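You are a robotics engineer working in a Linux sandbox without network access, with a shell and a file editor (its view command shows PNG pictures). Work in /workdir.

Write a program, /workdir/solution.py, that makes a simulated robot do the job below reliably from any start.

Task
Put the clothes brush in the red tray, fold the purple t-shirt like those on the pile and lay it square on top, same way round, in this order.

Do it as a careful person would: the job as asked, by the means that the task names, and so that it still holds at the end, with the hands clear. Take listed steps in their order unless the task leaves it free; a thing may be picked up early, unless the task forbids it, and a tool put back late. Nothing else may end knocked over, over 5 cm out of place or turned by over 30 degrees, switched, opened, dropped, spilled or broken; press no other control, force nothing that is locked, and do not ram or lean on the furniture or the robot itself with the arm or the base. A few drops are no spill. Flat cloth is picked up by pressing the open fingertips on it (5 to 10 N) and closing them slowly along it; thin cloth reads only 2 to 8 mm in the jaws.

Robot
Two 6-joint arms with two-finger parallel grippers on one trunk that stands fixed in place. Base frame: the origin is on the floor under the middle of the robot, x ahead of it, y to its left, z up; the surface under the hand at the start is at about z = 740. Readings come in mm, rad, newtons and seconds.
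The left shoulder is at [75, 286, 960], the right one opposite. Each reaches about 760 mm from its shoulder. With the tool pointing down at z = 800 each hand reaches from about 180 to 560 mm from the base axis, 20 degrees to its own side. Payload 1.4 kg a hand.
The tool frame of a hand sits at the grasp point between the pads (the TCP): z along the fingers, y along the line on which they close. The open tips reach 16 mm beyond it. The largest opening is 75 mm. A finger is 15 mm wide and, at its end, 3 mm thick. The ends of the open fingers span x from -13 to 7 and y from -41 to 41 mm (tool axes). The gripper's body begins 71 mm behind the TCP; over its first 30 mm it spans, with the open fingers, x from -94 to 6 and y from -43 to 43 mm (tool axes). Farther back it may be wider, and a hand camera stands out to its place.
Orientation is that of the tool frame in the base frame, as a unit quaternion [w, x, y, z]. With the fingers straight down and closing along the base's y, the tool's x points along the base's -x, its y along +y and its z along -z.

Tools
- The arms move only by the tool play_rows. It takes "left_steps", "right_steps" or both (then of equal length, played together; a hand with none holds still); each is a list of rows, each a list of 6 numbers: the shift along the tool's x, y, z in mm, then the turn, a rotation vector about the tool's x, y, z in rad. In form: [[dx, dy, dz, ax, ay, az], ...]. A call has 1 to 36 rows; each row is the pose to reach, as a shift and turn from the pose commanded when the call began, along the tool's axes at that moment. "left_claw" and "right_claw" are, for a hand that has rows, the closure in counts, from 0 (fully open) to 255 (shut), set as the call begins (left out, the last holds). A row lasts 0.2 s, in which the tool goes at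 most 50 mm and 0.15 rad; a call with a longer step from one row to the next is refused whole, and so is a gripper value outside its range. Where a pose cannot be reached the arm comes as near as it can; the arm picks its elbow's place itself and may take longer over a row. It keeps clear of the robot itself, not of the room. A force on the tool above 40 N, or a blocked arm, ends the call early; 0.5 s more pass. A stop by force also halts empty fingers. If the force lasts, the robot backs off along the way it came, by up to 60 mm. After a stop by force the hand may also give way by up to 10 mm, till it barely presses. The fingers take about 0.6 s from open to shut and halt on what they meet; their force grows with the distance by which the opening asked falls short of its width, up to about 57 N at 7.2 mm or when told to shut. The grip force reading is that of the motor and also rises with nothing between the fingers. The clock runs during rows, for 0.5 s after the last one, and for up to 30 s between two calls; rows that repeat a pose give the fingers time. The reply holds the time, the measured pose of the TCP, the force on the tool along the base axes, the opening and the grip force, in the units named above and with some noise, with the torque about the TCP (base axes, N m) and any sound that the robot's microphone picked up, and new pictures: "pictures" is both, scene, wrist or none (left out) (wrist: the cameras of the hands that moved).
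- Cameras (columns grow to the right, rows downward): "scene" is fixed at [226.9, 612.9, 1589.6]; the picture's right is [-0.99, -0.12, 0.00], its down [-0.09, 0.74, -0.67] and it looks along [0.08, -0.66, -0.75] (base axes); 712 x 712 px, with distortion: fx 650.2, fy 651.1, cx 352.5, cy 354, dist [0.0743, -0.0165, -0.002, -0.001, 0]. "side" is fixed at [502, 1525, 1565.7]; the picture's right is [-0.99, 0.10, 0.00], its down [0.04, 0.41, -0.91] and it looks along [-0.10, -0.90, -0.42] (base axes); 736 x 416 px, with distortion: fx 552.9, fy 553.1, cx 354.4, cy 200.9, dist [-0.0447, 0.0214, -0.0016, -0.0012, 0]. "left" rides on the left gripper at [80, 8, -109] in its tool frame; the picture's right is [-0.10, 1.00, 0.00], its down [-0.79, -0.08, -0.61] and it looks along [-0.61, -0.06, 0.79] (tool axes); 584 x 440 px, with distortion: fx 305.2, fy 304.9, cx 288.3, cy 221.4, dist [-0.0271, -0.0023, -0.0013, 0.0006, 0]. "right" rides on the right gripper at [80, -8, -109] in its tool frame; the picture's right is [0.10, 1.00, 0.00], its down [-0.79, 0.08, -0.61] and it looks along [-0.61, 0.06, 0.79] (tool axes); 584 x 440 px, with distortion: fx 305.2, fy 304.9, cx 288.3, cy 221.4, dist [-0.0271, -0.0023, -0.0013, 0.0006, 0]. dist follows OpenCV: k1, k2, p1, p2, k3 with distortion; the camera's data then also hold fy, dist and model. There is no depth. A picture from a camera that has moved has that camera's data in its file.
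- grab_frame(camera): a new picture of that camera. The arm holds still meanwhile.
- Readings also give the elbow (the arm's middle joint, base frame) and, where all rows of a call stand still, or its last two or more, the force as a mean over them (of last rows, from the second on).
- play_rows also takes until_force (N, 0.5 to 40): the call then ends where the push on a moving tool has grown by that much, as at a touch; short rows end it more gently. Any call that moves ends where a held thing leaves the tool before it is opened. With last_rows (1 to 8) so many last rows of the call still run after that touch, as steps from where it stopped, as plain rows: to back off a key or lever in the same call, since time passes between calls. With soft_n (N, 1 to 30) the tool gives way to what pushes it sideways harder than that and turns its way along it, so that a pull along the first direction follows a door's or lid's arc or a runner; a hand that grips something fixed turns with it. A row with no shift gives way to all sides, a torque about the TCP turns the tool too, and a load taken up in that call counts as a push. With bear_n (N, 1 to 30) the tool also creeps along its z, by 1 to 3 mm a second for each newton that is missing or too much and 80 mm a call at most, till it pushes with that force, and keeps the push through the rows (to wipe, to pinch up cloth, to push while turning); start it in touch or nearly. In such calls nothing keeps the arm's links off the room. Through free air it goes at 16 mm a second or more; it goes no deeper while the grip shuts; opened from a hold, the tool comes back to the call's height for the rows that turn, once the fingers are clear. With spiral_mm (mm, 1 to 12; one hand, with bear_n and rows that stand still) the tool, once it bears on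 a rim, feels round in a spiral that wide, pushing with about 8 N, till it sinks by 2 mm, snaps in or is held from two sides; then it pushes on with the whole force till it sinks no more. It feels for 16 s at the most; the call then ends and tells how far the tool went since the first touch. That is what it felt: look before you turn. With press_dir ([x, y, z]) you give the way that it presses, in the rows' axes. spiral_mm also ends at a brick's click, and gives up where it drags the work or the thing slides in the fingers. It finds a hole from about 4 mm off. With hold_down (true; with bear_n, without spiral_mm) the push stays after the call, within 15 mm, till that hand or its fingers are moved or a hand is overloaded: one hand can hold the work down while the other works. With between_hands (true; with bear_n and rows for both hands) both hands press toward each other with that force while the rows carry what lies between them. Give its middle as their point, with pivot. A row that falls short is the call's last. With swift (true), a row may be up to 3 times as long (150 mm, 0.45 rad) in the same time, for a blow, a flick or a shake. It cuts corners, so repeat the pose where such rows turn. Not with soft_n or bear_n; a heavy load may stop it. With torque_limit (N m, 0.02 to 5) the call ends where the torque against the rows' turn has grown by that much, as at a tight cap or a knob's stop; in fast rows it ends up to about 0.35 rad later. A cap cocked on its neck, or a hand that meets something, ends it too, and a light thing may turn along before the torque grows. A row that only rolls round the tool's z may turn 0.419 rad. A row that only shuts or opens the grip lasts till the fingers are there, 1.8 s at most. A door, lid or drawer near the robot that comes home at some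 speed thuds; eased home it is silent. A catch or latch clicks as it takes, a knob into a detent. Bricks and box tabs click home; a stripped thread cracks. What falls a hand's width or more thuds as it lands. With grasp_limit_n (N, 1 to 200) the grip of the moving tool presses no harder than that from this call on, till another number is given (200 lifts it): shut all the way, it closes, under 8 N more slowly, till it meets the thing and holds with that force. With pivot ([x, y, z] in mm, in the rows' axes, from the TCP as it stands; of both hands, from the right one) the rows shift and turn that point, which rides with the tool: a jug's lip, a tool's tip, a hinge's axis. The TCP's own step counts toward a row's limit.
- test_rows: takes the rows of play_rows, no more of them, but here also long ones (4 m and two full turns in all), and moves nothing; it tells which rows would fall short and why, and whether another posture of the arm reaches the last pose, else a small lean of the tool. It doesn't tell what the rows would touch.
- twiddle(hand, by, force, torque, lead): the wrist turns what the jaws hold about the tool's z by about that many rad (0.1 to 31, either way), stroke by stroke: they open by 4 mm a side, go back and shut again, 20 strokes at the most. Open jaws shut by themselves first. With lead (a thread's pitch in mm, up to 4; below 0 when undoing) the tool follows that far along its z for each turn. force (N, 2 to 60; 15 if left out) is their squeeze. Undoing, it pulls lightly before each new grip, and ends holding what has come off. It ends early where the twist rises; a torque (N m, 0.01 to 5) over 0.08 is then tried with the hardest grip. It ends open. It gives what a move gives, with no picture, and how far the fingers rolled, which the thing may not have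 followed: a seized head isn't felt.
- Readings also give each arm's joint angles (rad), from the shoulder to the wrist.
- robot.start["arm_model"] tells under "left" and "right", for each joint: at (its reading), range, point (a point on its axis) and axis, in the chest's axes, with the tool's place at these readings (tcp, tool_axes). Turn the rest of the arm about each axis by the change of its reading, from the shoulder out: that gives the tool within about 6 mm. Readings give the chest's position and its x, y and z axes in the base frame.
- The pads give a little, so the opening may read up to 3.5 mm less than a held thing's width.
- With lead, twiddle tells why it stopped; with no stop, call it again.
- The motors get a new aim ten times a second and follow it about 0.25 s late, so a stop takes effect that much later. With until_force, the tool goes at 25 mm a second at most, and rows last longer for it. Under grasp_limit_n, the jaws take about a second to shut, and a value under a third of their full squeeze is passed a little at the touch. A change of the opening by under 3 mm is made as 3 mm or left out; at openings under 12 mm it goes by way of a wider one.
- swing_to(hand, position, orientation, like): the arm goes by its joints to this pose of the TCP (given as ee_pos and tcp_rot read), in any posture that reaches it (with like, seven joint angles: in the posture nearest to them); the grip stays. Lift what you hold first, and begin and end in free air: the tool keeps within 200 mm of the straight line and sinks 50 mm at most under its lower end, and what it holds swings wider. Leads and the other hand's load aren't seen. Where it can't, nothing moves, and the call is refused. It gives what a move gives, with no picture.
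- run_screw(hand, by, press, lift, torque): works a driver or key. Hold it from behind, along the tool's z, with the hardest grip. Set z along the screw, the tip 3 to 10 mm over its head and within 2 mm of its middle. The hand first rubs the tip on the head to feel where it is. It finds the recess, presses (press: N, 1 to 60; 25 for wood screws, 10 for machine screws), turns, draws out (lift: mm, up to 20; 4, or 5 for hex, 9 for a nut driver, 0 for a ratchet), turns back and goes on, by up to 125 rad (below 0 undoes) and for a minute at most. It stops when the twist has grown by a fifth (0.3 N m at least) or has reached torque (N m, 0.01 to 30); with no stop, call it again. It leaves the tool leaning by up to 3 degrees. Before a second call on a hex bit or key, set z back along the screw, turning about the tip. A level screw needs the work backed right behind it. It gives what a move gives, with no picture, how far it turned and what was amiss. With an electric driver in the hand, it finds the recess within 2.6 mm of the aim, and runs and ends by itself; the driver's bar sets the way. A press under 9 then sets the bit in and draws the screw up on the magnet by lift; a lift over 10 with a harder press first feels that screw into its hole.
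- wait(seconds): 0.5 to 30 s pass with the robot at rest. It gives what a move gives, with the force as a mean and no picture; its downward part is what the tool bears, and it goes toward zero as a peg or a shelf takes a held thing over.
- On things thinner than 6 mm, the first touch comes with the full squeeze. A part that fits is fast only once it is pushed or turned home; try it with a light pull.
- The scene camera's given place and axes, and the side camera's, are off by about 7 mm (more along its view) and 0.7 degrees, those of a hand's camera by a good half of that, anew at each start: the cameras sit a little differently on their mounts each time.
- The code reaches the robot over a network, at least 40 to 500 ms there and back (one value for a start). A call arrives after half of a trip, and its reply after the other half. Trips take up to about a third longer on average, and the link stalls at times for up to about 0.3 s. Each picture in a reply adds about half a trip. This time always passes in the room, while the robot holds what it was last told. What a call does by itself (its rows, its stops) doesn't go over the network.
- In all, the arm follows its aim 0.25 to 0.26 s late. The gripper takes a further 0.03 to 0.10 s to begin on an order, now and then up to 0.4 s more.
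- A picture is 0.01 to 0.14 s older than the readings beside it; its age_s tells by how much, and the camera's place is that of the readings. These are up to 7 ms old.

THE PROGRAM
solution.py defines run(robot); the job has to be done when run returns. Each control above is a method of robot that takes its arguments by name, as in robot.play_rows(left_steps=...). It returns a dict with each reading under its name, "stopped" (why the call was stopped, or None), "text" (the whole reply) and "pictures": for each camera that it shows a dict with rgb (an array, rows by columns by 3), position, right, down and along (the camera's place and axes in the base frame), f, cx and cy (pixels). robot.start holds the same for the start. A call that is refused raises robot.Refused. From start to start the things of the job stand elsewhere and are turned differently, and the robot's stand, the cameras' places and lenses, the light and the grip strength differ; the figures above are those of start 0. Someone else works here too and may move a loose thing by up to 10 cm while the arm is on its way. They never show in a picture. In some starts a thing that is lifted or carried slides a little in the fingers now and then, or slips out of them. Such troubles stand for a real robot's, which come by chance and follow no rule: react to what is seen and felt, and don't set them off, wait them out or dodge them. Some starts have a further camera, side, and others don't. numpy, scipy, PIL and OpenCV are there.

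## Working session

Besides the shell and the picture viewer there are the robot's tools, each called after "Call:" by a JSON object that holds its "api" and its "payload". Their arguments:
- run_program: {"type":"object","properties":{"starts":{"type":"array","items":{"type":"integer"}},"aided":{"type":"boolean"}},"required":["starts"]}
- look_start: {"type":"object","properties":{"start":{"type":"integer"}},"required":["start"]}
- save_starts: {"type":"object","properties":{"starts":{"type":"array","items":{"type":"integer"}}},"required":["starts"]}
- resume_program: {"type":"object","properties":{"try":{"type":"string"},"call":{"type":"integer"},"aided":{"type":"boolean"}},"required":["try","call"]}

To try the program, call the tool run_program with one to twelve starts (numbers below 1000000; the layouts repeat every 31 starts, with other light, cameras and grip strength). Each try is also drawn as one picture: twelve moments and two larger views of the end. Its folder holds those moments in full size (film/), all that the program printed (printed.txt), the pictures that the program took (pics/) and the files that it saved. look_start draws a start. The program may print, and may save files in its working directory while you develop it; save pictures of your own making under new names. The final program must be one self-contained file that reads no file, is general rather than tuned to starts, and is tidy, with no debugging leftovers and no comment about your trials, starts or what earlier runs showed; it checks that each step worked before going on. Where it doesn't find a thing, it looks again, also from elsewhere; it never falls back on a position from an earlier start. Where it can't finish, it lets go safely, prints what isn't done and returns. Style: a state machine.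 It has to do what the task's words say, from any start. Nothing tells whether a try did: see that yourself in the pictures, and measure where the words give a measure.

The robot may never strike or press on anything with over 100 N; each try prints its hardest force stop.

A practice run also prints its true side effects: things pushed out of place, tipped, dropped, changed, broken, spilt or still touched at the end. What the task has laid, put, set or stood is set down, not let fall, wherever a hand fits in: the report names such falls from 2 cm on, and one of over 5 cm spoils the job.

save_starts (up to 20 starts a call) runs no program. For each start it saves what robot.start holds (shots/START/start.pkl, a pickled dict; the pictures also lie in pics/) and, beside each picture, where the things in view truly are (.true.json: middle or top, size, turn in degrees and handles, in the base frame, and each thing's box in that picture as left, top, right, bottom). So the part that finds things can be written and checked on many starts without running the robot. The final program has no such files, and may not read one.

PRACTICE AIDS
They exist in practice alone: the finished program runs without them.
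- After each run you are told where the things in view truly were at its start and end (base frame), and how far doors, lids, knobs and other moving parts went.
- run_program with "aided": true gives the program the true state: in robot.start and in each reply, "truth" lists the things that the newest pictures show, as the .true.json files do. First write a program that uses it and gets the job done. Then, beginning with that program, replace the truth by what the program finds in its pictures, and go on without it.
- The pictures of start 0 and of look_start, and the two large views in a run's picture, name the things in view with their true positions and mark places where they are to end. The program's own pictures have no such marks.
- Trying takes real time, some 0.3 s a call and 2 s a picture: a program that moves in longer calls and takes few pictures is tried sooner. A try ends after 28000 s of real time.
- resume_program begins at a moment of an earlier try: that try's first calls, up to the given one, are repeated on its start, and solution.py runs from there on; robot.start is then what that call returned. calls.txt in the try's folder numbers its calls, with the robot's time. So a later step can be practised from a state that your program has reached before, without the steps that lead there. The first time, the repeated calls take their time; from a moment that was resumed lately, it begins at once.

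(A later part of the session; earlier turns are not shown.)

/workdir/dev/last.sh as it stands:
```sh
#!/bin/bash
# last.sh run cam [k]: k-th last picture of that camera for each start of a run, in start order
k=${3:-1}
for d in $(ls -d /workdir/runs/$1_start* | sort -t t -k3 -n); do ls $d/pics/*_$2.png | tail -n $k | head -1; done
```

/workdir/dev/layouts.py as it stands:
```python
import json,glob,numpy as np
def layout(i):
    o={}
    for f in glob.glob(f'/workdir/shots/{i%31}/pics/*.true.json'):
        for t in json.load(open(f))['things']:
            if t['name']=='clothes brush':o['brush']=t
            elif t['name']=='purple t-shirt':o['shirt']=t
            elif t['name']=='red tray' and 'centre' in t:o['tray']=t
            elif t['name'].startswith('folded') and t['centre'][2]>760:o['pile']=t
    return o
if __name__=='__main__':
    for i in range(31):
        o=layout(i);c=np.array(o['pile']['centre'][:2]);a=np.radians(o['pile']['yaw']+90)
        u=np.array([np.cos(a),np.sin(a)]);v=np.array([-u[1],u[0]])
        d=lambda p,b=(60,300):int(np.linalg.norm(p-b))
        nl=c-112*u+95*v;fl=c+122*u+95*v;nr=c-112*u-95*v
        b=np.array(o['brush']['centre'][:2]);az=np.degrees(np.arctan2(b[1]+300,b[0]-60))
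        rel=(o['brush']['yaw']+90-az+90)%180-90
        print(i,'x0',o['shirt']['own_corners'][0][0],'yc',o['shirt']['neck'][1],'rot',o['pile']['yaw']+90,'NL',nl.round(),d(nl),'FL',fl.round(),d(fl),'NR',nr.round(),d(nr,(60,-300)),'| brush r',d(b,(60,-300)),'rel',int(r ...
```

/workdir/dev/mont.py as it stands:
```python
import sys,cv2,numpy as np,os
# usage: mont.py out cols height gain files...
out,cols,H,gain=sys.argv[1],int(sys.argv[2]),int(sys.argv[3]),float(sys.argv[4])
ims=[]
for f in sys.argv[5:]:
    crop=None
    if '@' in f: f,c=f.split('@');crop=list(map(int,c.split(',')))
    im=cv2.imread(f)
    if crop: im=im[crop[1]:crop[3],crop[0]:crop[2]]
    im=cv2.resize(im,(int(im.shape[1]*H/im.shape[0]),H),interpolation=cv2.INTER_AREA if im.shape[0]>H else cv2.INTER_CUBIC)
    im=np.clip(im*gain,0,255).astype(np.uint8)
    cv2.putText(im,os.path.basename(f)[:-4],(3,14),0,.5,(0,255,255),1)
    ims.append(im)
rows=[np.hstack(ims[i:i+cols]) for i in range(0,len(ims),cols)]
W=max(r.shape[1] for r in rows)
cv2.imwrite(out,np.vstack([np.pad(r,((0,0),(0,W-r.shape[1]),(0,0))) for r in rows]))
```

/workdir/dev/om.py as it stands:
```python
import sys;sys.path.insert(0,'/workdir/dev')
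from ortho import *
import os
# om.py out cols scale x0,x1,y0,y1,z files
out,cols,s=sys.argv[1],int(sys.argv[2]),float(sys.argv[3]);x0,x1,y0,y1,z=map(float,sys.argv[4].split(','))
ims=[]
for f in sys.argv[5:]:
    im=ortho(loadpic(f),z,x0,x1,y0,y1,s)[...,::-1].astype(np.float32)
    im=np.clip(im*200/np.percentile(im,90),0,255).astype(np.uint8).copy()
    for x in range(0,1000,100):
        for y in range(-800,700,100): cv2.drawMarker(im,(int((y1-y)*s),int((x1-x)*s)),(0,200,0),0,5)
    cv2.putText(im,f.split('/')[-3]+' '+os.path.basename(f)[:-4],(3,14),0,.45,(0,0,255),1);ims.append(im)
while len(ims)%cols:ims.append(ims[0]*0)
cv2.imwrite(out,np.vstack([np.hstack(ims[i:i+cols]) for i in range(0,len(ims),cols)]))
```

View /workdir/start0/pics/000_scene.png

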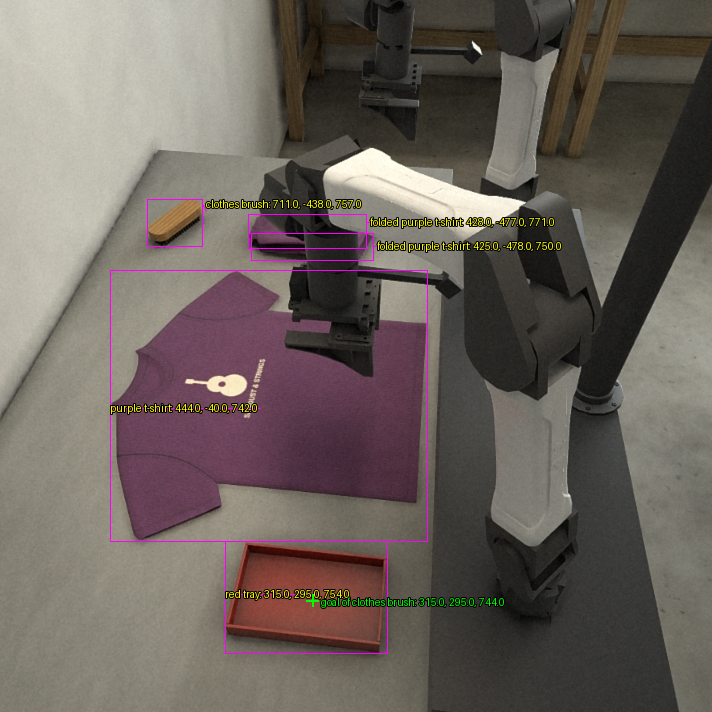

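```bash
cd /workdir; ls runs; ls runs/014_start0 runs/016_start0 runs/016_start0/pics 2>/dev/null | head -80; cat dev/see.py dev/ortho.py
```

```text
003_start0
004_start0
004_start31
005_start0
005_start31
005_start62
006_start0
007_start0
008_start0
009_start0
009_start124
009_start155
009_start186
009_start217
009_start248
009_start279
009_start31
009_start310
009_start341
009_start62
009_start93
010_start0
010_start124
010_start155
010_start186
010_start217
010_start248
010_start279
010_start31
010_start310
010_start341
010_start62
010_start93
011_start124
011_start155
012_start0
012_start124
012_start31
012_start62
012_start93
013_start0
013_start124
013_start155
013_start186
013_start217
013_start248
013_start279
013_start31
013_start310
013_start341
013_start465
013_start62
014_start0
014_start124
014_start155
014_start186
014_start217
014_start248
014_start279
014_start31
014_start310
014_start341
014_start62
014_start93
015_start0
016_start0
016_start124
016_start155
016_start186
016_start217
016_start248
016_start279
016_start31
016_start310
016_start341
016_start62
016_start93
017_start0
017_start13
017_start22
017_start24
017_start25
017_start26
017_start29
017_start31
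017_start5
017_start6
017_start7
017_start8
runs/014_start0:
calls.txt
film
film.png
log.txt
pics
printed.txt
solution.py

runs/016_start0:
calls.txt
film
film.png
log.txt
pics
printed.txt
solution.py

runs/016_start0/pics:
000_left.json
000_left.png
000_right.json
000_right.png
000_scene.json
000_scene.png
000_side.json
000_side.png
001_scene.json
001_scene.png
012_scene.json
012_scene.png
031_scene.json
031_scene.png
import numpy as np,cv2
from ortho import project,ortho,rays,loadpic
from scipy import ndimage as ndi
def purple(rgb):
    L=np.log(cv2.GaussianBlur(rgb.astype(np.float32),(0,0),.7)+6)
    m=(L[...,0]+L[...,2])/2-L[...,1];rb=L[...,0]-L[...,2]
    lit=L.mean(2)>np.log(70)
    m=m-np.median(m[lit]);rb=rb-np.median(rb[lit])
    return m*(rb<.15+1.1*m)*(rb<.75)
X0,X1,Y0,Y1=100,900,-750,600
def topview(pic,img,z):
    q=dict(pic);q['rgb']=img.astype(np.float32);return ortho(q,z,X0,X1,Y0,Y1,1)
def blob(pic,z,near):
    m=topview(pic,purple(pic['rgb']),z)>.2
    m=cv2.morphologyEx(m.astype(np.uint8),cv2.MORPH_OPEN,np.ones((3,3),np.uint8))
    cs,_=cv2.findContours(m,cv2.RETR_EXTERNAL,cv2.CHAIN_APPROX_NONE)
    cs=[c for c in cs if cv2.contourArea(c)>8000]
    c=max(cs,key=lambda c:cv2.pointPolygonTest(c,(float(Y1-near[1]),float(X1-near[0])),True))[:,0]
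    return np.c_[X1-c[:,1],Y1-c[:,0]].astype(float)
def span(c,x,w=12):
    "right and left y of the outline near x"
    y=c[abs(c[:,0]-x)<w,1];m=(y.min()+y.max())/2
    return np.median(y[y<m]),np.median(y[y>m])
def ends(c,y,w=15):
    x=c[abs(c[:,1]-y)<w,0];m=(x.min()+x.max())/2
    return np.median(x[x<m]),np.median(x[x>m])
import pickle,json,numpy as np,cv2,sys
def project(p,P):
    d=np.asarray(P,float)-np.asarray(p['position'])
    z=d@np.asarray(p['along']);x=d@np.asarray(p['right'])/z;y=d@np.asarray(p['down'])/z
    k1,k2,p1,p2,k3=p['dist'];r2=x*x+y*y;k=1+k1*r2+k2*r2*r2+k3*r2**3
    xd=x*k+2*p1*x*y+p2*(r2+2*x*x);yd=y*k+p1*(r2+2*y*y)+2*p2*x*y
    return np.stack([p['f']*xd+p['cx'],p['fy']*yd+p['cy']],-1)
def ortho(p,z,x0=100,x1=900,y0=-700,y1=600,s=1.0):
    xs=np.arange(x1,x0,-1/s);ys=np.arange(y1,y0,-1/s)
    X,Y=np.meshgrid(xs,ys,indexing='ij')
    uv=project(p,np.stack([X,Y,np.full_like(X,z)],-1)).astype(np.float32)
    return cv2.remap(p['rgb'],uv[...,0],uv[...,1],cv2.INTER_CUBIC)
def rays(p,uv):
    uv=np.asarray(uv,np.float64).reshape(-1,1,2)
    K=np.array([[p['f'],0,p['cx']],[0,p['fy'],p['cy']],[0,0,1]])
    n=cv2.undistortPoints(uv,K,np.asarray(p['dist'],float)).reshape(-1,2)
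    d=n[:,:1]*p['right']+n[:,1:]*p['down']+np.asarray(p['along'])
    return d/np.linalg.norm(d,axis=1)[:,None]
def tri(obs):
    A=np.zeros((3,3));b=np.zeros(3)
    for p,uv in obs:
        d=rays(p,uv)[0];M=np.eye(3)-np.outer(d,d);A+=M;b+=M@p['position']
    return np.linalg.solve(A,b)
def loadpic(f):
    p=json.load(open(f[:-4]+'.json'));p={k:(np.array(v) if isinstance(v,list) else v) for k,v in p.items()}
    p['rgb']=cv2.imread(f)[...,::-1].copy();return p
```

```bash
cd /workdir; for d in runs/016_start*; do echo == $d; cut -c1-220 $d/log.txt | head -150; break; done
```

```text
== runs/016_start0
[1] park t=3.5 real=6.9 stop=None
    left pos [109.6 570.7 927.7] err [-0.4  0.7 -2.3] rot [-0.1  0.4 -0.2] F [ 0.6 -0.4 -0.2] w 74.9 0.0
    right pos [ 111.4 -569.5  930.3] err [1.4 0.5 0.3] rot [0.2 0.2 0.4] F [-0.7 -0.7 -0.2] w 74.9 0.0
{'own_corners': [[184.0, 142.0, 742.0], [184.0, -222.0, 743.0], [571.0, -315.0, 743.0], [571.0, 234.0, 743.0]], 'neck': [668.0, -40.0, 742.0], 'top_z': 747.0, 'lies_open': 1.0}
off [-8.  4.]
variant {'L': 253, 'inset': 50, 'claw': 0, 'depth': 22, 'dH': 15, 'drag': 20, 'spread': 0, 'roll': 0, 'step': 22, 'vh': 108, 'vs': 92}
[2] hover t=8.8 real=7.1 stop=None
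    left pos [632.7  57.1 772.8] err [-1.8  1.1  2. ] rot [-0.   0.2  0.3] F [ 3.4 -0.4  1. ] w 46.1 0.0
    right pos [214.8  69.7 774. ] err [2.9 2.3 3.3] rot [-0.1 -0.5  0.1] F [0.6 0.2 0.9] w 46.1 0.0
[3] press t=10.2 real=14.3 stop=None
    left pos [640.4  54.3 757.1] err [ 5.9 -1.7 16.3] rot [-0.8 -1.4  0.1] F [-1.9  0.1  4.3] w 46.1 0.0
    right pos [214.5  70.5 762.9] err [ 2.6  3.1 22.2] rot [ 0.2 -0.3 -0.1] F [ 0.2 -0.4  9.7] w 46.1 1.0
    > right hand out of reach, approached as far as the arm can: row 3 (row 3: the arm would meet the robot's body; short by 4.0 mm and 0.0 rad)
   moments {'left': array([-0.1 , -0.01, -0.04]), 'right': array([ 0.14, -0.11,  0.07])}
[4] pinch t=13.1 real=67.0 stop=None
    left pos [642.9  51.  757.2] err [ 2.5 -3.3  0.1] rot [-0.2 -0.3 -0.2] F [-2.6  1.3  2.7] w 3.4 35.7
    right pos [214.3  72.  762.7] err [-0.2  1.5 -0.2] rot [ 0.7  0.7 -0.1] F [ 1.  -2.3  6.8] w 3.4 35.8
[5] up t=16.3 real=78.2 stop=None
    left pos [ 627.7 -117.   921.9] err [ -3.9   1.9 -31.2] rot [1.8 3.3 0. ] F [-1.5  0.6 -0.1] w 3.4 34.7
    right pos [ 212.6 -123.4  937.6] err [  0.7  -5.4 -20.6] rot [-0.9  0.1 -0.2] F [-0.7 -1.  -1. ] w 3.4 35.2
[6] down t=20.1 real=84.2 stop=None
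    left pos [633.4 119.1 759.4] err [-1.6 -5.6 -7.7] rot [-0.6  0.1 -0.9] F [ 3.  -1.2  1.5] w 3.4 35.1
    right pos [210.3 135.  765.8] err [-1.6 -1.8 -1. ] rot [0.7 0.9 0. ] F [-2.2 -7.1  7.1] w 3.4 36.3
[7] open t=21.7 real=30.4 stop=None
    left pos [634.7 124.3 758.7] err [-0.3 -0.4 -8.4] rot [ 0.1 -0.2 -0.2] F [ 2.1 -1.   1.2] w 45.1 0.4
    right pos [211.7 136.6 769. ] err [-0.2 -0.2  2.2] rot [ 1.1  1.1 -0.1] F [0.7 0.  1.2] w 45.6 0.1
[8] away t=24.1 real=22.6 stop=None
    left pos [481.1 330.8 888.2] err [  1.1   0.8 -11.8] rot [1.  1.3 0.2] F [-2.3 -0.5 -0.7] w 45.1 0.1
    right pos [ 290.1 -119.5  861.1] err [  0.1   0.5 -18.9] rot [ 0.1  0.5 -0.1] F [ 3.3  2.6 -0.3] w 45.6 0.1
[9] park t=27.5 real=6.7 stop=None
    left pos [112.3 572.4 933.2] err [2.3 2.4 3.2] rot [ 1.   1.1 -0.3] F [1.  2.3 0.3] w 45.1 0.1
    right pos [ 110.5 -573.4  914.2] err [  0.5  -3.4 -15.8] rot [-0.1  0.8  0.2] F [ 0.8 -2.   0.6] w 45.6 0.0
{'own_corners': [[176.0, 93.0, 742.0], [180.0, -132.0, 752.0], [565.0, -237.0, 742.0], [555.0, -18.0, 741.0]], 'neck': [662.0, 36.0, 742.0], 'top_z': 766.0, 'lies_open': 0.78}
[10] hover t=32.8 real=10.0 stop=None
    right pos [631.2 -61.1 757.8] err [  2.3  -1.3 -13.1] rot [ 0.5 -0.7  0.2] F [0.3 0.  1.6] w 45.6 0.1
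    left pos [206.9 -56.1 766.2] err [-3.   1.3 -4.5] rot [ 0.6  0.8 -0.3] F [-0.2  1.1  2.5] w 45.1 0.0
[11] press t=34.1 real=16.3 stop=None
    right pos [641.8 -56.6 753.4] err [12.9  3.2 12.5] rot [ 1.8 -3.2  0.2] F [-9.9 -2.9  7.1] w 45.6 0.0
    left pos [206.2 -57.  757.3] err [-3.7  0.4 16.6] rot [ 0.5  1.2 -0.1] F [0.4 2.8 5.9] w 45.1 0.3
    > left hand out of reach, approached as far as the arm can: row 3 (row 3: the arm would meet the robot's body; short by 10.0 mm and 0.0 rad)
   moments {'right': array([-0.1 , -0.13,  0.09]), 'left': array([-0.07, -0.09, -0.04])}
[12] pinch t=36.8 real=39.1 stop=None
    right pos [642.1 -50.8 753.3] err [ 0.3  5.8 -0.1] rot [ 0.6 -0.3  0.6] F [-0.8  0.3  6. ] w 2.9 35.3
    left pos [207.6 -61.3 757.2] err [ 1.4 -4.3 -0.1] rot [-1.2  0.2  0.2] F [0.9 0.8 5.7] w 2.9 36.1
[13] up t=40.0 real=58.1 stop=None
    right pos [623.6 111.9 910.5] err [ -2.1  -3.1 -43.1] rot [-2.5  4.7 -0.5] F [0.8 0.1 0.1] w 2.9 35.7
    left pos [208.2 130.3 943. ] err [ -1.7   2.3 -15.2] rot [1.1 0.  0.5] F [ 2.1 -1.7  1.2] w 2.9 35.8
[14] down t=43.2 real=65.3 stop=None
    right pos [625.3 -70.4 757.4] err [-3.9  9.  -9.7] rot [0.1 0.4 0.8] F [3.3 3.2 1.6] w 2.9 35.3
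    left pos [208.8 -75.6 760.2] err [-1.1  1.2 -6.6] rot [-0.5  0.3  0.1] F [-0.8  3.2  2.2] w 2.9 35.7
[15] open t=45.1 real=36.9 stop=None
    left pos [210.4 -81.6 761.1] err [ 0.5 -4.8 -5.7] rot [-1.5 -0.  -0. ] F [ 0.3 -1.4  4.3] w 45.4 0.1
    right pos [628.5 -76.5 756.9] err [ -0.7   2.9 -10.2] rot [-0.1  0.2  0. ] F [-0.4  0.1  2.5] w 45.6 0.0
[16] away t=47.7 real=29.6 stop=None
    right pos [ 476.3 -329.5  885.5] err [ -3.7   0.5 -14.5] rot [-2.1  3.1  0. ] F [ 1.4  0.9 -1.8] w 45.6 0.1
    left pos [289.7 118.6 865.5] err [ -0.3  -1.4 -14.5] rot [-0.1  0.3  0.3] F [ 3.5 -2.   0.1] w 45.6 0.0
push plan 8.543928736310416 (260, np.float64(9.800593864079872), 9) (array([ 402.81690147, -219.26110791]), np.float64(0.8005938640798718))
[17]  t=51.8 real=6.1 stop=None
    left pos [110.4 569.8 917.8] err [  0.4  -0.2 -12.2] rot [0.3 0.5 0.2] F [-0.2 -0.1  1.1] w 45.6 0.1
    right pos [ 107.1 -566.9  947.6] err [-2.9  3.1 17.6] rot [-2.   3.6 -0.2] F [ 0.8 -0.6  0.5] w 45.6 0.0
[18] behind t=54.6 real=5.2 stop=None
    right pos [ 408.  -625.6  808.7] err [-11.2  -2.7   2.7] rot [-2.1  3.3  0.2] F [-1.   0.5  1.2] w 74.6 0.0
[19] lower t=55.8 real=1.6 stop=None
    right pos [ 405.8 -627.7  771.2] err [-13.4  -4.8   3.2] rot [-2.1  3.3 -0. ] F [-0.7 -0.1  1.4] w 74.6 0.0
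dz -5.2000000000000455
[20] push t=60.2 real=9.9 stop=None
    right pos [ 411.4 -347.2  756. ] err [-10.  -14.2  -6.8] rot [-3.8  2.5 -0.7] F [ 2.2 -1.8  1.5] w 74.6 0.0
[21] rest t=61.1 real=3.2 stop=None
    right pos [ 417.8 -329.7  756.1] err [-14.2 -11.9  -6.7] rot [-3.6  3.1 -0.2] F [-3.7 -0.3  0.8] w 74.6 0.2
[22] clear t=62.9 real=2.9 stop=None
    right pos [ 413.8 -369.9  874.7] err [ -8.   -1.9 -11.3] rot [-2.6  4.  -0.1] F [-1.2  0.3 -2. ] w 74.6 0.1
[23] park t=65.7 real=5.2 stop=None
    left pos [109.4 570.1 917.9] err [ -0.6   0.1 -12.1] rot [0.4 0.6 0.5] F [ 0.7  0.7 -0.2] w 45.6 0.0
    right pos [ 107.6 -568.3  947.4] err [-2.4  1.7 17.4] rot [-2.2  4.  -0.3] F [ 0.7 -1.5  0. ] w 74.6 0.1
{'own_corners': [[184.0, 86.0, 742.0], [177.0, -29.0, 742.0], [556.0, 61.0, 745.0], [560.0, -42.0, 742.0]], 'neck': [663.0, 9.0, 742.0], 'top_z': 764.0, 'lies_open': 0.52}
widths [np.float64(218.0), np.float64(208.0), np.float64(198.0), np.float64(191.0), np.float64(187.0), np.float64(190.0)]
piles []
```

```bash
cd /workdir; ls runs/014_start0/pics; python3 dev/mont.py view/a.png 4 400 1.3 $(dev/last.sh 014 scene) ; cat runs/014_start0/solution.py | head -40
```

```text
000_left.json
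000_left.png
000_right.json
000_right.png
000_scene.json
000_scene.png
000_side.json
000_side.png
001_scene.json
001_scene.png
012_scene.json
012_scene.png
023_scene.json
023_scene.png
027_left.json
027_left.png
027_right.json
027_right.png
029_left.json
029_left.png
029_right.json
029_right.png
029_scene.json
029_scene.png
030_side.json
030_side.png
031_scene.json
031_scene.png
035_scene.json
035_scene.png
036_side.json
036_side.png
040_right.json
040_right.png
045_right.json
045_right.png
045_scene.json
045_scene.png
046_side.json
046_side.png
import sys,os
sys.path.insert(0,'/workdir/dev')
from fold import *
def run(robot):
    g,x0,yc,pile=begin(robot);V=startno()//31%12
    P=dict(H=200,uf=458,un=26,yaw=-17,v=108);P['in']=20
    side(g,1,x0,yc+P['v'],25,P)
    t=look(g,745,(x0+250,yc));t=truth(g.last,'purple t-shirt')[0]
    side(g,-1,x0,t['own_corners'][1][1]+182-P['v'],20,P)
    c=look(g,748,(x0+250,yc));log('widths',[np.diff(see.span(c,x0+u))[0] for u in (90,160,245,350,440)])
    t=truth(g.last,'purple t-shirt')[0];x=t['neck'][0]-484+240
    yr,yl=see.span(c,x,60);log('edges',yr,yl)
    Q=dict(L=240,inset=30,claw=0,depth=22,dH=12,edge=270,drag=20,pitch=35,skew=0,slack=0)
    Q.update([{},dict(inset=45),dict(inset=18),dict(dH=-15),dict(dH=-40),dict(dH=-75,drag=-10),dict(pitch=0),dict(inset=42,depth=32,dH=-15,drag=45),
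       dict(claw=60),dict(claw=100,inset=15),dict(skew=35,inset=35),dict(skew=-25,inset=35)][V]);log('variant',Q)
    half(g,x,yr,yl,Q)
    c=look(g,756,(390,0),True)
    slide(g,c,pile,dict(bite=[10,22][V%2],z=[830,850,815][V%3]));log(brief(g.last),truth(g.last,'folded purple t-shirt'))
```

View /workdir/view/a.png

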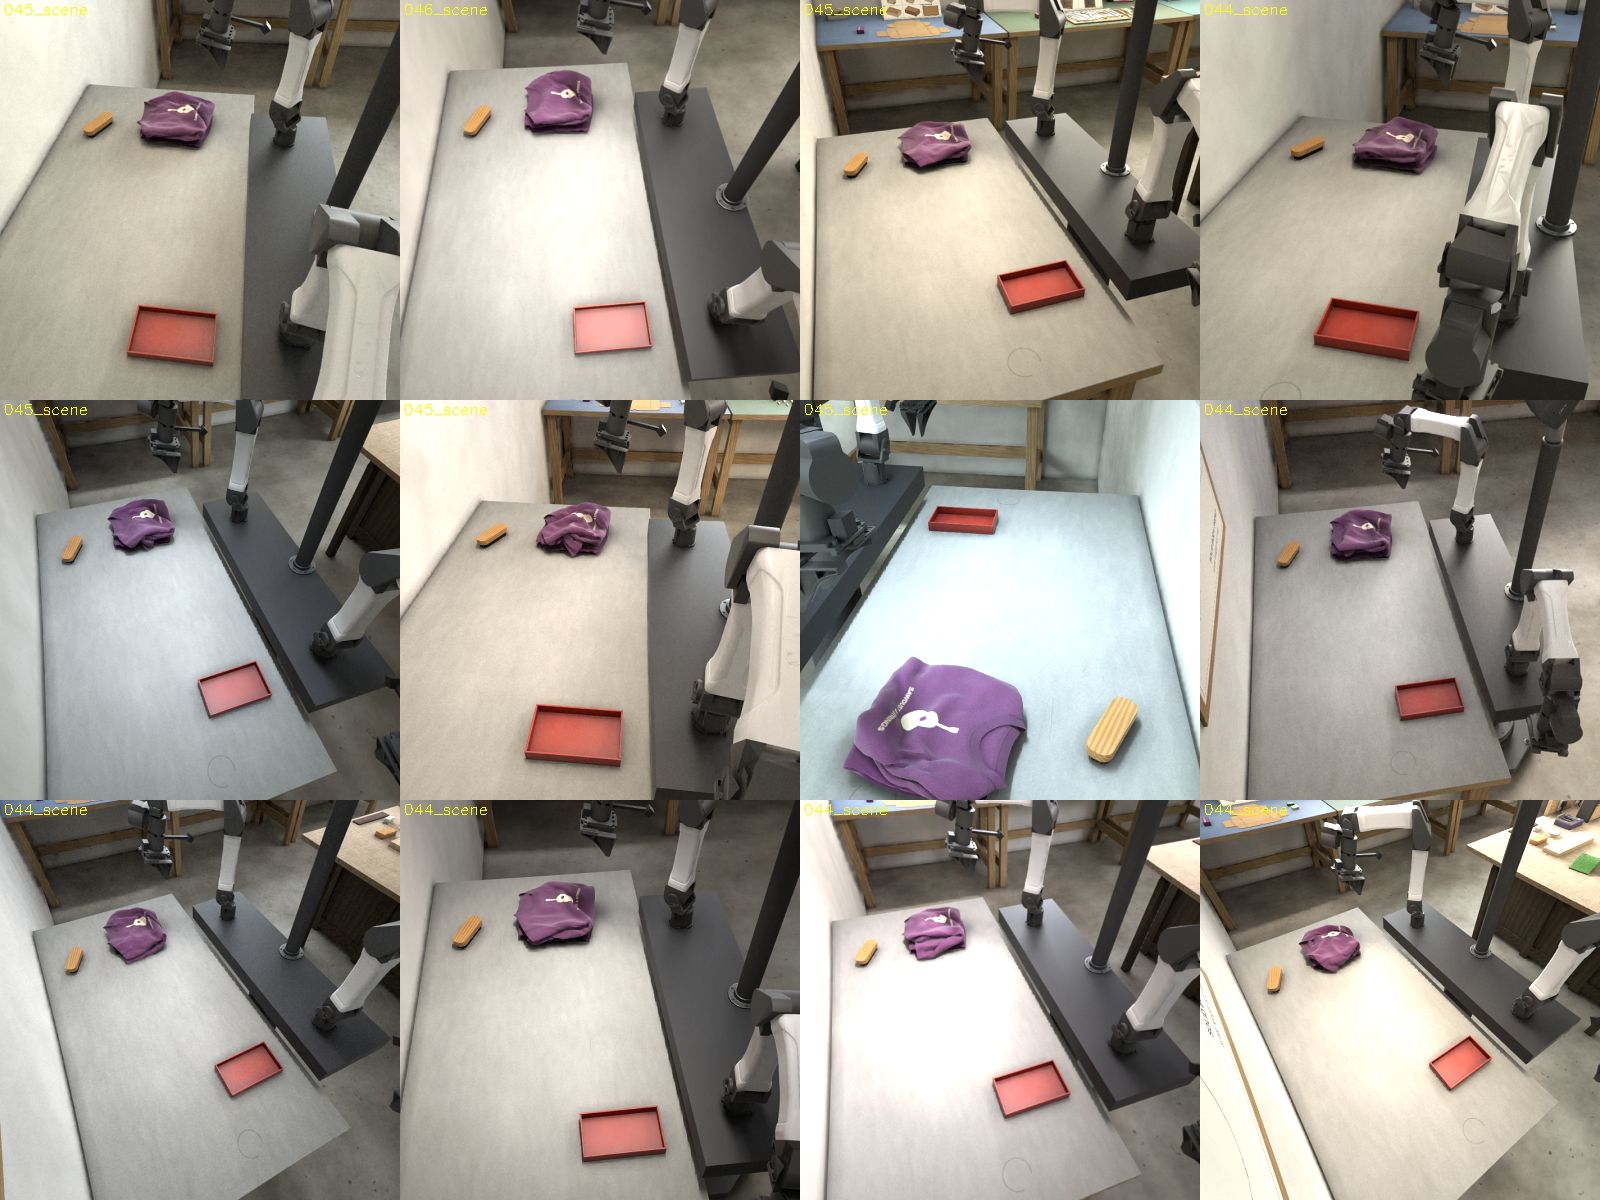

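```bash
cd /workdir; python3 dev/om.py view/a.png 4 1 200,600,-200,200,752 $(dev/last.sh 014 scene 2); python3 dev/om.py view/b.png 6 0.75 130,730,-170,180,748 $(dev/last.sh 016 scene 1)
```

```text
(no output)
```

View /workdir/view/a.png

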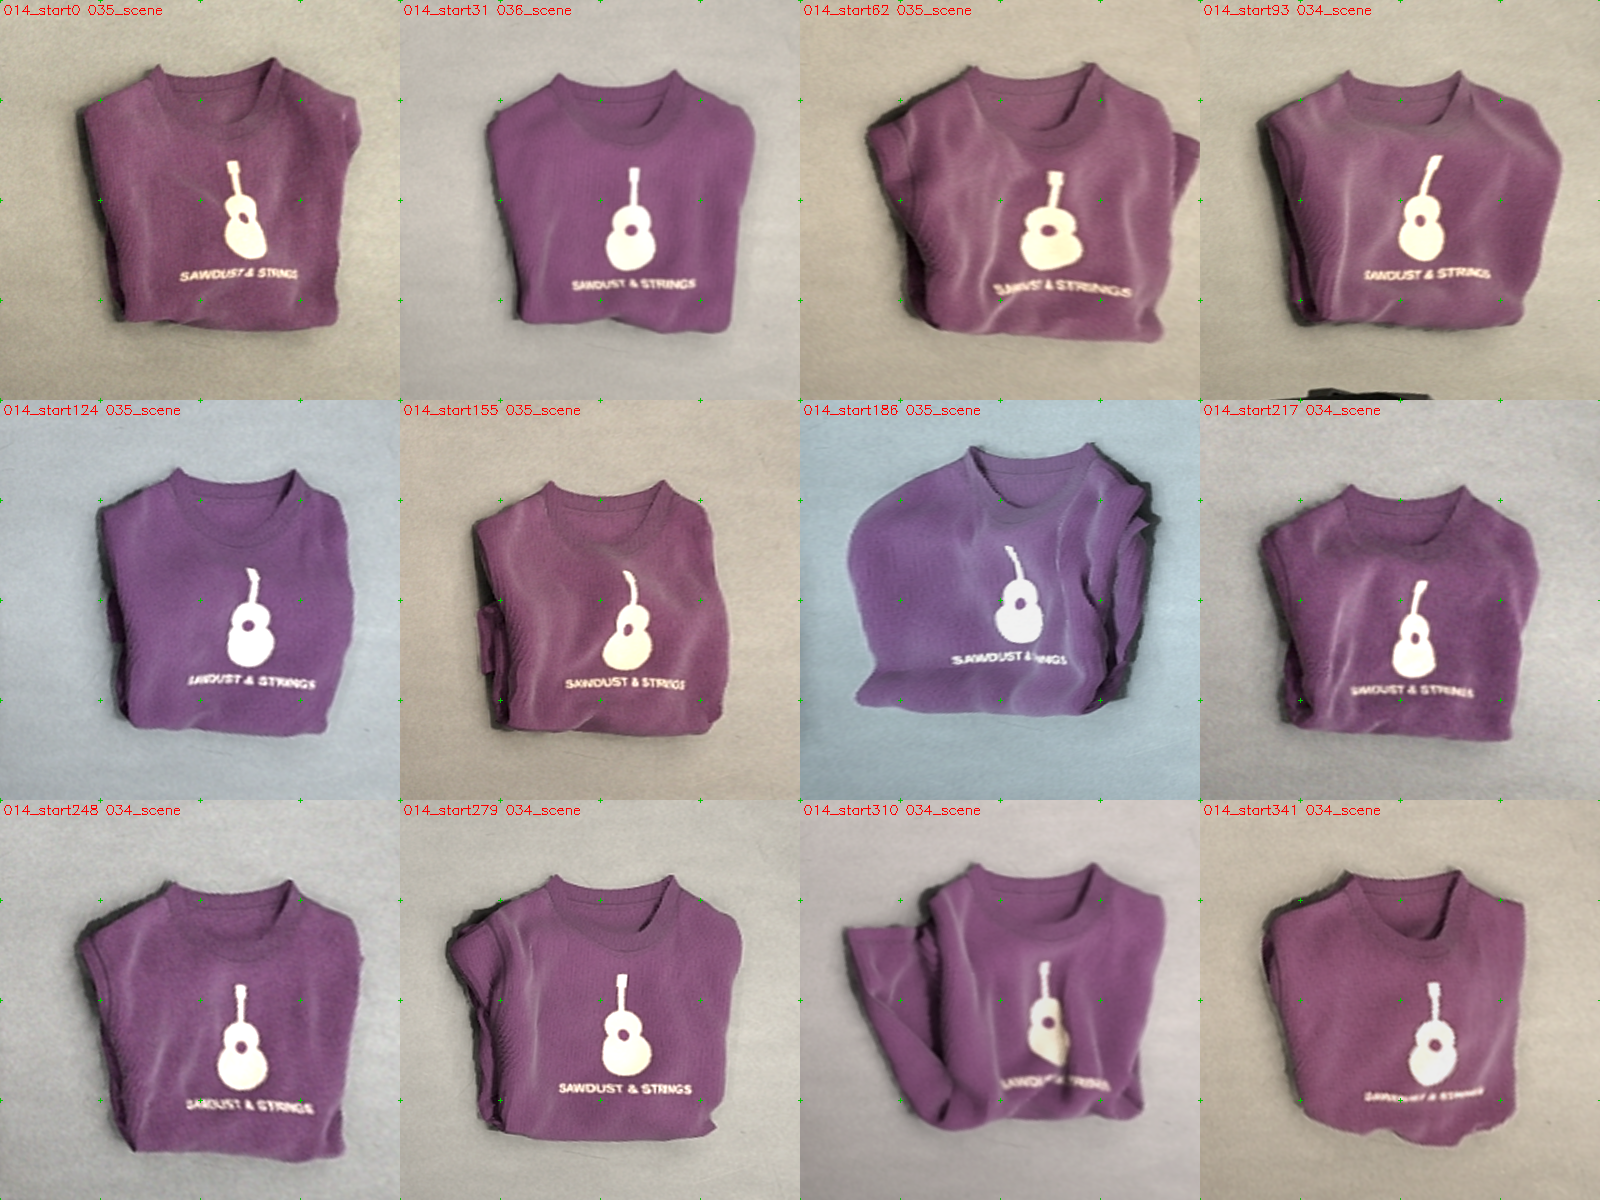

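View /workdir/view/b.png

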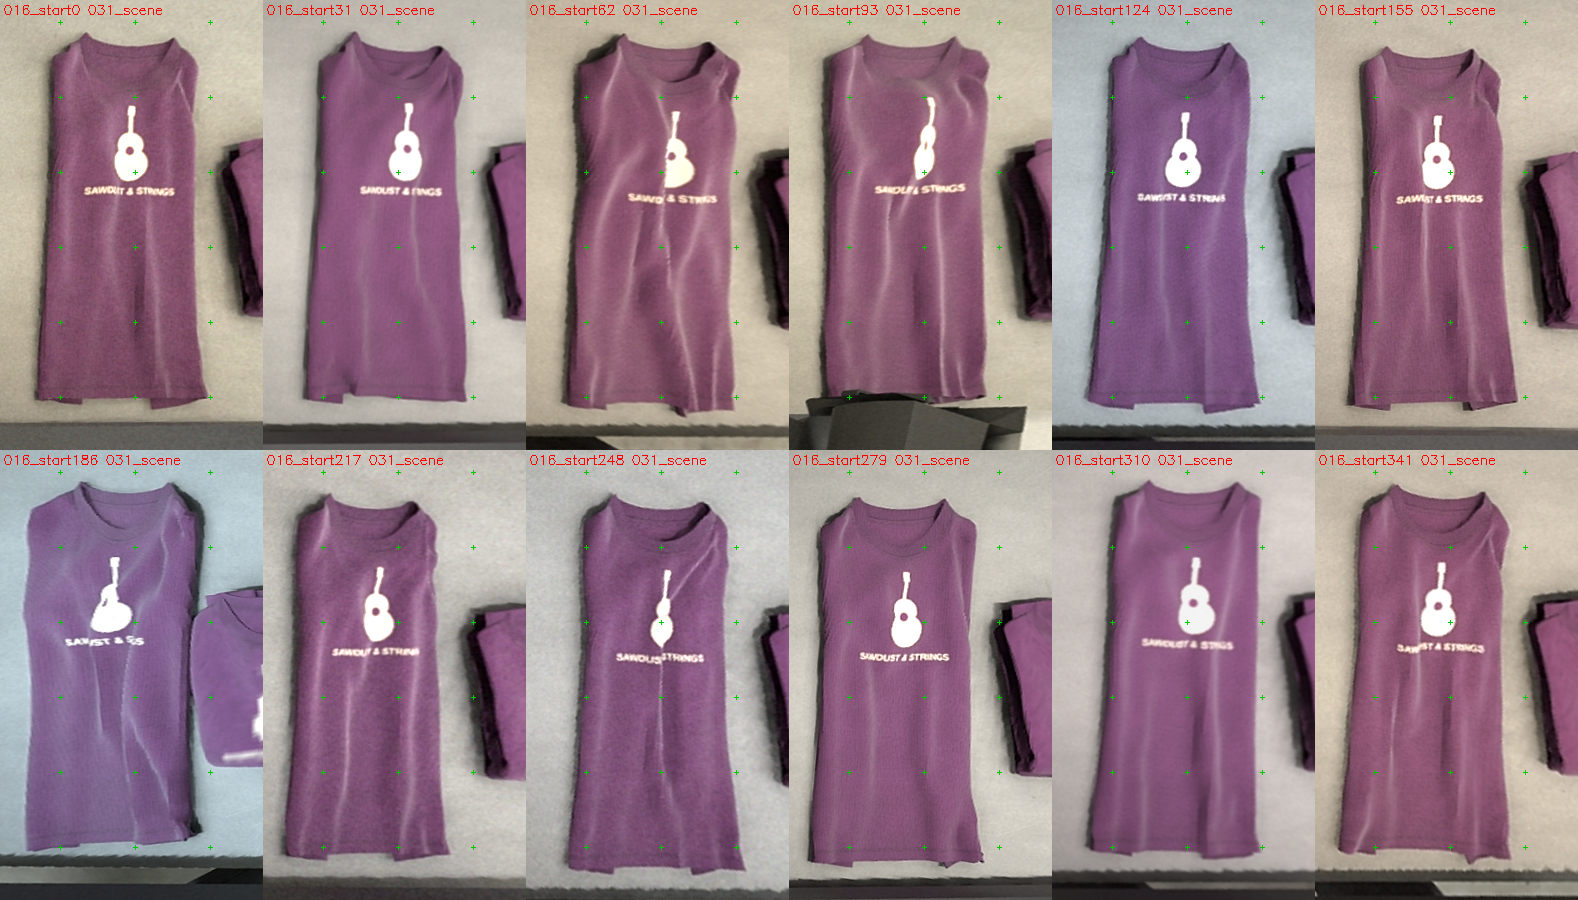

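```bash
cd /workdir; for s in 31 217 279; do awk '/^variant/{f=1} f' runs/014_start$s/log.txt | cut -c1-170 | head -32; done; for d in $(ls -d runs/014_start* | sort -t t -k3 -n); do echo $d $(awk '/^variant/{f=1} f' $d/log.txt | grep -A2 -m1 pinch | grep -o 'w [0-9.]*'); done
```

```text
variant {'L': 240, 'inset': 45, 'claw': 0, 'depth': 22, 'dH': 12, 'edge': 270, 'drag': 20, 'pitch': 35, 'skew': 0, 'slack': 0}
[18] hover t=60.8 real=12.3 stop=None
    left pos [420.2  55.4 766.8] err [ 1.2  1.9 -8.6] rot [ 0.1 -0.3 -0.1] F [-1.6  1.3  1.6] w 74.5 0.0
    right pos [408.6 -82.6 762.8] err [-10.4  -2.1 -12.6] rot [-0.7  2.6  0.3] F [ 0.  -1.   1.5] w 75.0 0.0
[19] press t=62.4 real=33.9 stop=None
    left pos [423.4  49.2 757.2] err [ 4.4 -4.3 15.8] rot [-1.5 -0.4  0.4] F [-5.8  4.2 13.6] w 74.8 0.4
    right pos [411.2 -79.6 758.1] err [-7.8  0.9 16.7] rot [ 0.3  2.4 -0.4] F [-4.5 -4.2 17.2] w 75.0 0.1
   moments {'left': array([ 0.16, -0.04, -0.06]), 'right': array([-0.14,  0.05,  0.01])}
[20] pinch t=66.2 real=90.1 stop=None
    left pos [433.   39.7 757.4] err [ 14.  -13.8  16. ] rot [-3.7 -2.4 -0.1] F [-1.3  1.8  9.4] w 6.4 44.6
    right pos [420.3 -70.3 757.9] err [ 1.3 10.2 16.5] rot [ 2.8  0.7 -0.2] F [-2.1 -1.7 15. ] w 6.7 38.2
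[21] up t=70.2 real=97.2 stop=None
    left pos [505.8  53.9 963.1] err [ -7.1   0.4 -24.4] rot [ 0.6  2.3 -0.2] F [-0.1 -0.5 -1.8] w 6.2 43.4
    right pos [506.3 -79.3 956. ] err [ -6.6   1.2 -31.5] rot [-1.4  4.8  0. ] F [-0.6 -0.7 -0.9] w 6.2 36.6
[22] down t=75.6 real=94.0 stop=None
    left pos [295.1  52.2 764.4] err [ 3.3 -1.3 -5.9] rot [-0.9 -1.3  0.1] F [0.1 1.4 3.7] w 6.2 43.5
    right pos [285.7 -81.  765.4] err [-6.1 -0.5 -4.9] rot [-0.3  2.   0.2] F [ 1.2 -0.8  2.7] w 6.2 36.6
[23] open t=81.8 real=102.5 stop=None
    left pos [294.   52.4 763.8] err [ 2.2 -1.1 -6.5] rot [-0.8 -1.4  0.1] F [0.2 0.8 2.5] w 31.1 0.1
    right pos [285.  -81.3 764.7] err [-6.8 -0.8 -5.6] rot [-0.7  2.   0.2] F [ 0.5 -0.3  0.4] w 31.4 0.1
[24] out t=83.1 real=22.5 stop=None
    left pos [264.4  54.5 767.8] err [  7.6 -24.  -72.5] rot [ 0.2 -0.1 -0.4] F [ 0.8 -0.6 -1.9] w 31.1 0.0
    right pos [261.4 -81.5 771.1] err [  4.6  24.  -69.2] rot [-0.8  2.6  0.3] F [ 0.5 -0.2 -1. ] w 31.4 0.1
    > left hand out of reach, approached as far as the arm can: row 2 (row 2: the arm would meet the robot's body; short by 10.0 mm and 0.0 rad)
    > right hand out of reach, approached as far as the arm can: row 2 (row 2: the arm would meet the robot's body; short by 14.0 mm and 0.0 rad)
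[25] away t=85.4 real=20.3 stop=None
    left pos [297.3 241.7 877.5] err [-2.7  1.7 -2.5] rot [0.4 0.3 0.3] F [-3.7 -0.2 -1.7] w 31.1 0.0
    right pos [ 295.5 -242.1  877.7] err [-4.5 -2.1 -2.3] rot [-0.7  0.5  0.2] F [-3.2  1.3 -1.3] w 31.4 0.1
[26] park t=89.4 real=7.4 stop=None
    left pos [108.  568.5 928.8] err [-2.  -1.5 -1.2] rot [ 0.  -0.2 -0. ] F [-0.8 -1.8 -1.5] w 31.1 0.1
    right pos [ 110.  -568.4  932.3] err [0.  1.6 2.3] rot [-0.5 -0.   0.2] F [ 0.3  3.  -2.1] w 31.4 0.1
{'own_corners': [[463.0, 34.0, 741.0], [473.0, -97.0, 747.0], [440.0, -5.0, 752.0], [435.0, -11.0, 750.0]], 'neck': [509.0, -14.0, 742.0], 'top_z': 775.0, 'lies_open': 0.
variant {'L': 240, 'inset': 42, 'claw': 0, 'depth': 32, 'dH': -15, 'edge': 270, 'drag': 45, 'pitch': 35, 'skew': 0, 'slack': 0}
[18] hover t=53.2 real=9.1 stop=None
    left pos [422.1  53.4 766.7] err [ 0.1 -0.6 -8.7] rot [-0.2 -0.3 -0.1] F [1.8 0.  1.5] w 74.9 0.0
    right pos [412.  -90.1 759.6] err [-10.   -0.1 -15.8] rot [-1.   2.8 -0. ] F [-0.1  0.2  7.6] w 74.9 0.2
[19] press t=54.6 real=20.1 stop=None
    left pos [428.   45.  756.5] err [ 6.  -9.  25.1] rot [-3.  -0.7  0.6] F [-2.9  4.3 18.1] w 74.9 0.7
    right pos [418.5 -83.7 757.3] err [-3.5  6.3 25.9] rot [ 1.7  2.2 -1.1] F [-4.4 -4.3 23.4] w 74.9 0.6
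   moments {'left': array([ 0.45,  0.07, -0.1 ]), 'right': array([-0.49,  0.05,  0.13])}
[20] pinch t=57.8 real=64.5 stop=None
    left pos [437.9  33.3 756.2] err [ 15.9 -20.7  24.8] rot [-5.7 -3.   0.1] F [-1.3  1.8 14.7] w 6.2 40.9
    right pos [430.2 -71.5 756.5] err [ 8.2 18.5 25.1] rot [ 5.3 -0.1 -0.5] F [-4.  -3.9 19.2] w 6.2 43.9
[21] up t=60.7 real=65.5 stop=None
    left pos [530.8  54.9 935.1] err [ -7.1   0.9 -25.4] rot [ 0.5  2.1 -0.2] F [-1.6 -1.1 -1.1] w 5.9 34.3
    right pos [529.4 -88.3 920.5] err [ -8.5   1.7 -40. ] rot [-1.6  5.5  0. ] F [-0.4 -1.1 -1.3] w 6.2 44.4
[22] down t=64.8 real=77.6 stop=None
    left pos [297.4  51.8 764. ] err [ 5.6 -2.2 -6.3] rot [-0.8 -1.1 -0. ] F [ 0.4 -0.1  2.1] w 6.2 34.4
    right pos [287.  -90.4 760.9] err [-4.8 -0.4 -9.4] rot [-0.2  2.  -0.1] F [0.8 0.7 4.2] w 6.2 44.3
[23] open t=65.8 real=19.6 stop=None
    left pos [296.9  52.2 763.6] err [ 5.1 -1.8 -6.7] rot [-0.9 -0.9  0.2] F [-0.9  1.2  5.7] w 30.8 0.0
    right pos [286.4 -91.  759.9] err [ -5.4  -1.  -10.4] rot [-0.3  2.  -0.3] F [ 1.9 -0.1  1.4] w 31.2 0.1
[24] out t=66.8 real=13.1 stop=None
    left pos [264.7  55.1 767.5] err [  7.9 -23.9 -72.8] rot [-0.2  0.3 -0.2] F [ 0.9 -0.9 -1.9] w 31.2 0.1
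    right pos [262.  -92.6 764.4] err [  5.2  22.4 -75.9] rot [-0.9  3.1  0. ] F [ 1.1 -0.5 -1.5] w 31.2 0.0
    > left hand out of reach, approached as far as the arm can: row 2 (row 2: the arm would meet the robot's body; short by 7.0 mm and 0.0 rad)
    > right hand out of reach, approached as far as the arm can: row 2 (row 2: the arm would meet the robot's body; short by 15.0 mm and 0.0 rad)
[25] away t=68.8 real=15.1 stop=None
    left pos [295.8 239.4 880. ] err [-4.2 -0.6  0. ] rot [0.4 0.  0.3] F [-1.6  0.4 -2.8] w 31.2 0.0
    right pos [ 296.1 -239.8  879.9] err [-3.9  0.2 -0.1] rot [-0.5 -0.2  0.2] F [ 0.1  1.3 -0.4] w 31.2 0.1
[26] park t=72.5 real=7.8 stop=None
    left pos [105.2 567.3 932.2] err [-4.8 -2.7  2.2] rot [ 0.6 -0.2 -0. ] F [ 0.1 -0.5  1.1] w 31.2 0.0
    right pos [ 107.2 -569.   934.2] err [-2.8  1.   4.2] rot [-0.5 -0.5  0.2] F [-0.2  4.2 -1.7] w 31.2 0.0
{'own_corners': [[406.0, 48.0, 741.0], [420.0, -85.0, 741.0], [454.0, -11.0, 748.0], [452.0, 9.0, 754.0]], 'neck': [507.0, -31.0, 742.0], 'top_z': 780.0, 'lies_open': 0.3
variant {'L': 240, 'inset': 15, 'claw': 100, 'depth': 22, 'dH': 12, 'edge': 270, 'drag': 20, 'pitch': 35, 'skew': 0, 'slack': 0}
[18] hover t=53.4 real=11.1 stop=None
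    left pos [415.4  90.1 765.3] err [ -3.6   0.6 -10.1] rot [ 0.   0.1 -0.2] F [ 1.  -0.1  2.3] w 45.1 0.0
    right pos [ 410.3 -112.9  761.6] err [ -8.7  -5.4 -13.8] rot [-1.1  2.8 -0. ] F [-2.7 -0.7  1.6] w 45.5 0.1
[19] press t=54.5 real=24.6 stop=None
    left pos [423.   83.8 756.4] err [ 4.  -5.7 15. ] rot [-1.7 -1.   0.2] F [-1.1  1.2 11.3] w 45.1 0.4
    right pos [ 413.1 -108.1  757.6] err [-5.9 -0.6 16.2] rot [-0.1  2.  -0.5] F [-2.3 -1.8 17.3] w 45.5 0.1
   moments {'left': array([ 0.06,  0.01, -0.05]), 'right': array([-0.09,  0.11, -0.05])}
[20] pinch t=57.1 real=59.7 stop=None
    left pos [431.   79.2 755.9] err [ 12.  -10.3  14.5] rot [-2.7 -2.5  0.1] F [-1.9  1.9 11.4] w 4.1 36.6
    right pos [ 421.1 -101.   757. ] err [ 2.1  6.5 15.6] rot [ 1.7  0.6 -0.3] F [-3.3 -2.7 16.1] w 4.1 35.2
[21] up t=60.2 real=65.3 stop=None
    left pos [509.   89.1 976.3] err [ -6.8  -0.4 -25.7] rot [0.4 2.1 0.1] F [-0.8 -0.2 -2.1] w 3.7 35.8
    right pos [ 514.7 -106.2  970.5] err [ -1.1   1.3 -31.5] rot [-1.4  4.7 -0.1] F [-3.  -1.  -1.3] w 3.7 33.8
[22] down t=64.5 real=73.9 stop=None
    left pos [280.2  86.5 762.9] err [ 0.  -3.  -7.4] rot [-0.4 -0.7  0. ] F [0.7 1.4 2.5] w 3.7 36.6
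    right pos [ 273.  -110.4  763.4] err [-7.2 -2.9 -6.9] rot [-0.9  2.7  0.3] F [ 1.1 -0.5  3.7] w 3.7 33.5
[23] open t=65.5 real=17.6 stop=None
    left pos [281.5  87.7 763.4] err [ 1.3 -1.8 -6.9] rot [-0.3 -1.3  0.4] F [-1.1  1.1  4.8] w 30.7 0.0
    right pos [ 271.9 -111.5  761.9] err [-8.3 -4.  -8.4] rot [-1.2  3.   0.2] F [ 1.4 -0.2 -0.5] w 30.7 0.1
[24] out t=66.3 real=12.9 stop=None
    left pos [267.   88.4 764. ] err [ 21.8 -26.1 -76.3] rot [ 0.  -0.3 -0.1] F [ 2.1 -0.7 -1.6] w 30.7 0.0
    right pos [ 260.8 -111.4  765. ] err [ 15.6  21.1 -75.3] rot [-1.2  3.3  0.3] F [1.7 0.4 2.3] w 30.7 0.0
    > left hand out of reach, approached as far as the arm can: row 1 (row 1: the arm would meet the robot's body; short by 6.0 mm and 0.0 rad)
    > right hand out of reach, approached as far as the arm can: row 1 (row 1: the arm would meet the robot's body; short by 7.0 mm and 0.0 rad)
[25] away t=68.3 real=14.7 stop=None
    left pos [296.7 240.4 876.8] err [-3.3  0.4 -3.2] rot [ 0.7  0.2 -0.2] F [-2.5 -0.9 -2.2] w 30.7 0.1
    right pos [ 297.2 -240.4  881. ] err [-2.8 -0.4  1. ] rot [-0.5 -0.6  0.3] F [-2.4  0.7 -1.5] w 30.7 0.1
[26] park t=72.0 real=8.1 stop=None
    left pos [110.1 570.  931.8] err [0.1 0.  1.8] rot [ 0.5  0.3 -0.1] F [-1.2 -1.9 -0.7] w 30.7 0.1
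    right pos [ 107.4 -569.1  930.6] err [-2.6  0.9  0.6] rot [-0.2 -0.4  0.5] F [-0.6  1.7 -0.9] w 30.7 0.0
{'own_corners': [[476.0, 126.0, 751.0], [470.0, -119.0, 744.0], [447.0, 1.0, 746.0], [469.0, 50.0, 755.0]], 'neck': [516.0, -34.0, 742.0], 'top_z': 782.0, 'lies_open': 0.
runs/014_start0 w 6.7 w 4.3
runs/014_start31 w 6.4 w 6.7
runs/014_start62 w 6.0 w 5.9
runs/014_start93 w 6.7 w 6.1
runs/014_start124 w 6.1 w 6.1
runs/014_start155 w 6.3 w 6.6
runs/014_start186 w 5.9 w 7.1
runs/014_start217 w 6.2 w 6.2
runs/014_start248 w 6.1 w 6.1
runs/014_start279 w 4.1 w 4.1
runs/014_start310 w 6.1 w 4.8
runs/014_start341 w 6.1 w 3.8
```

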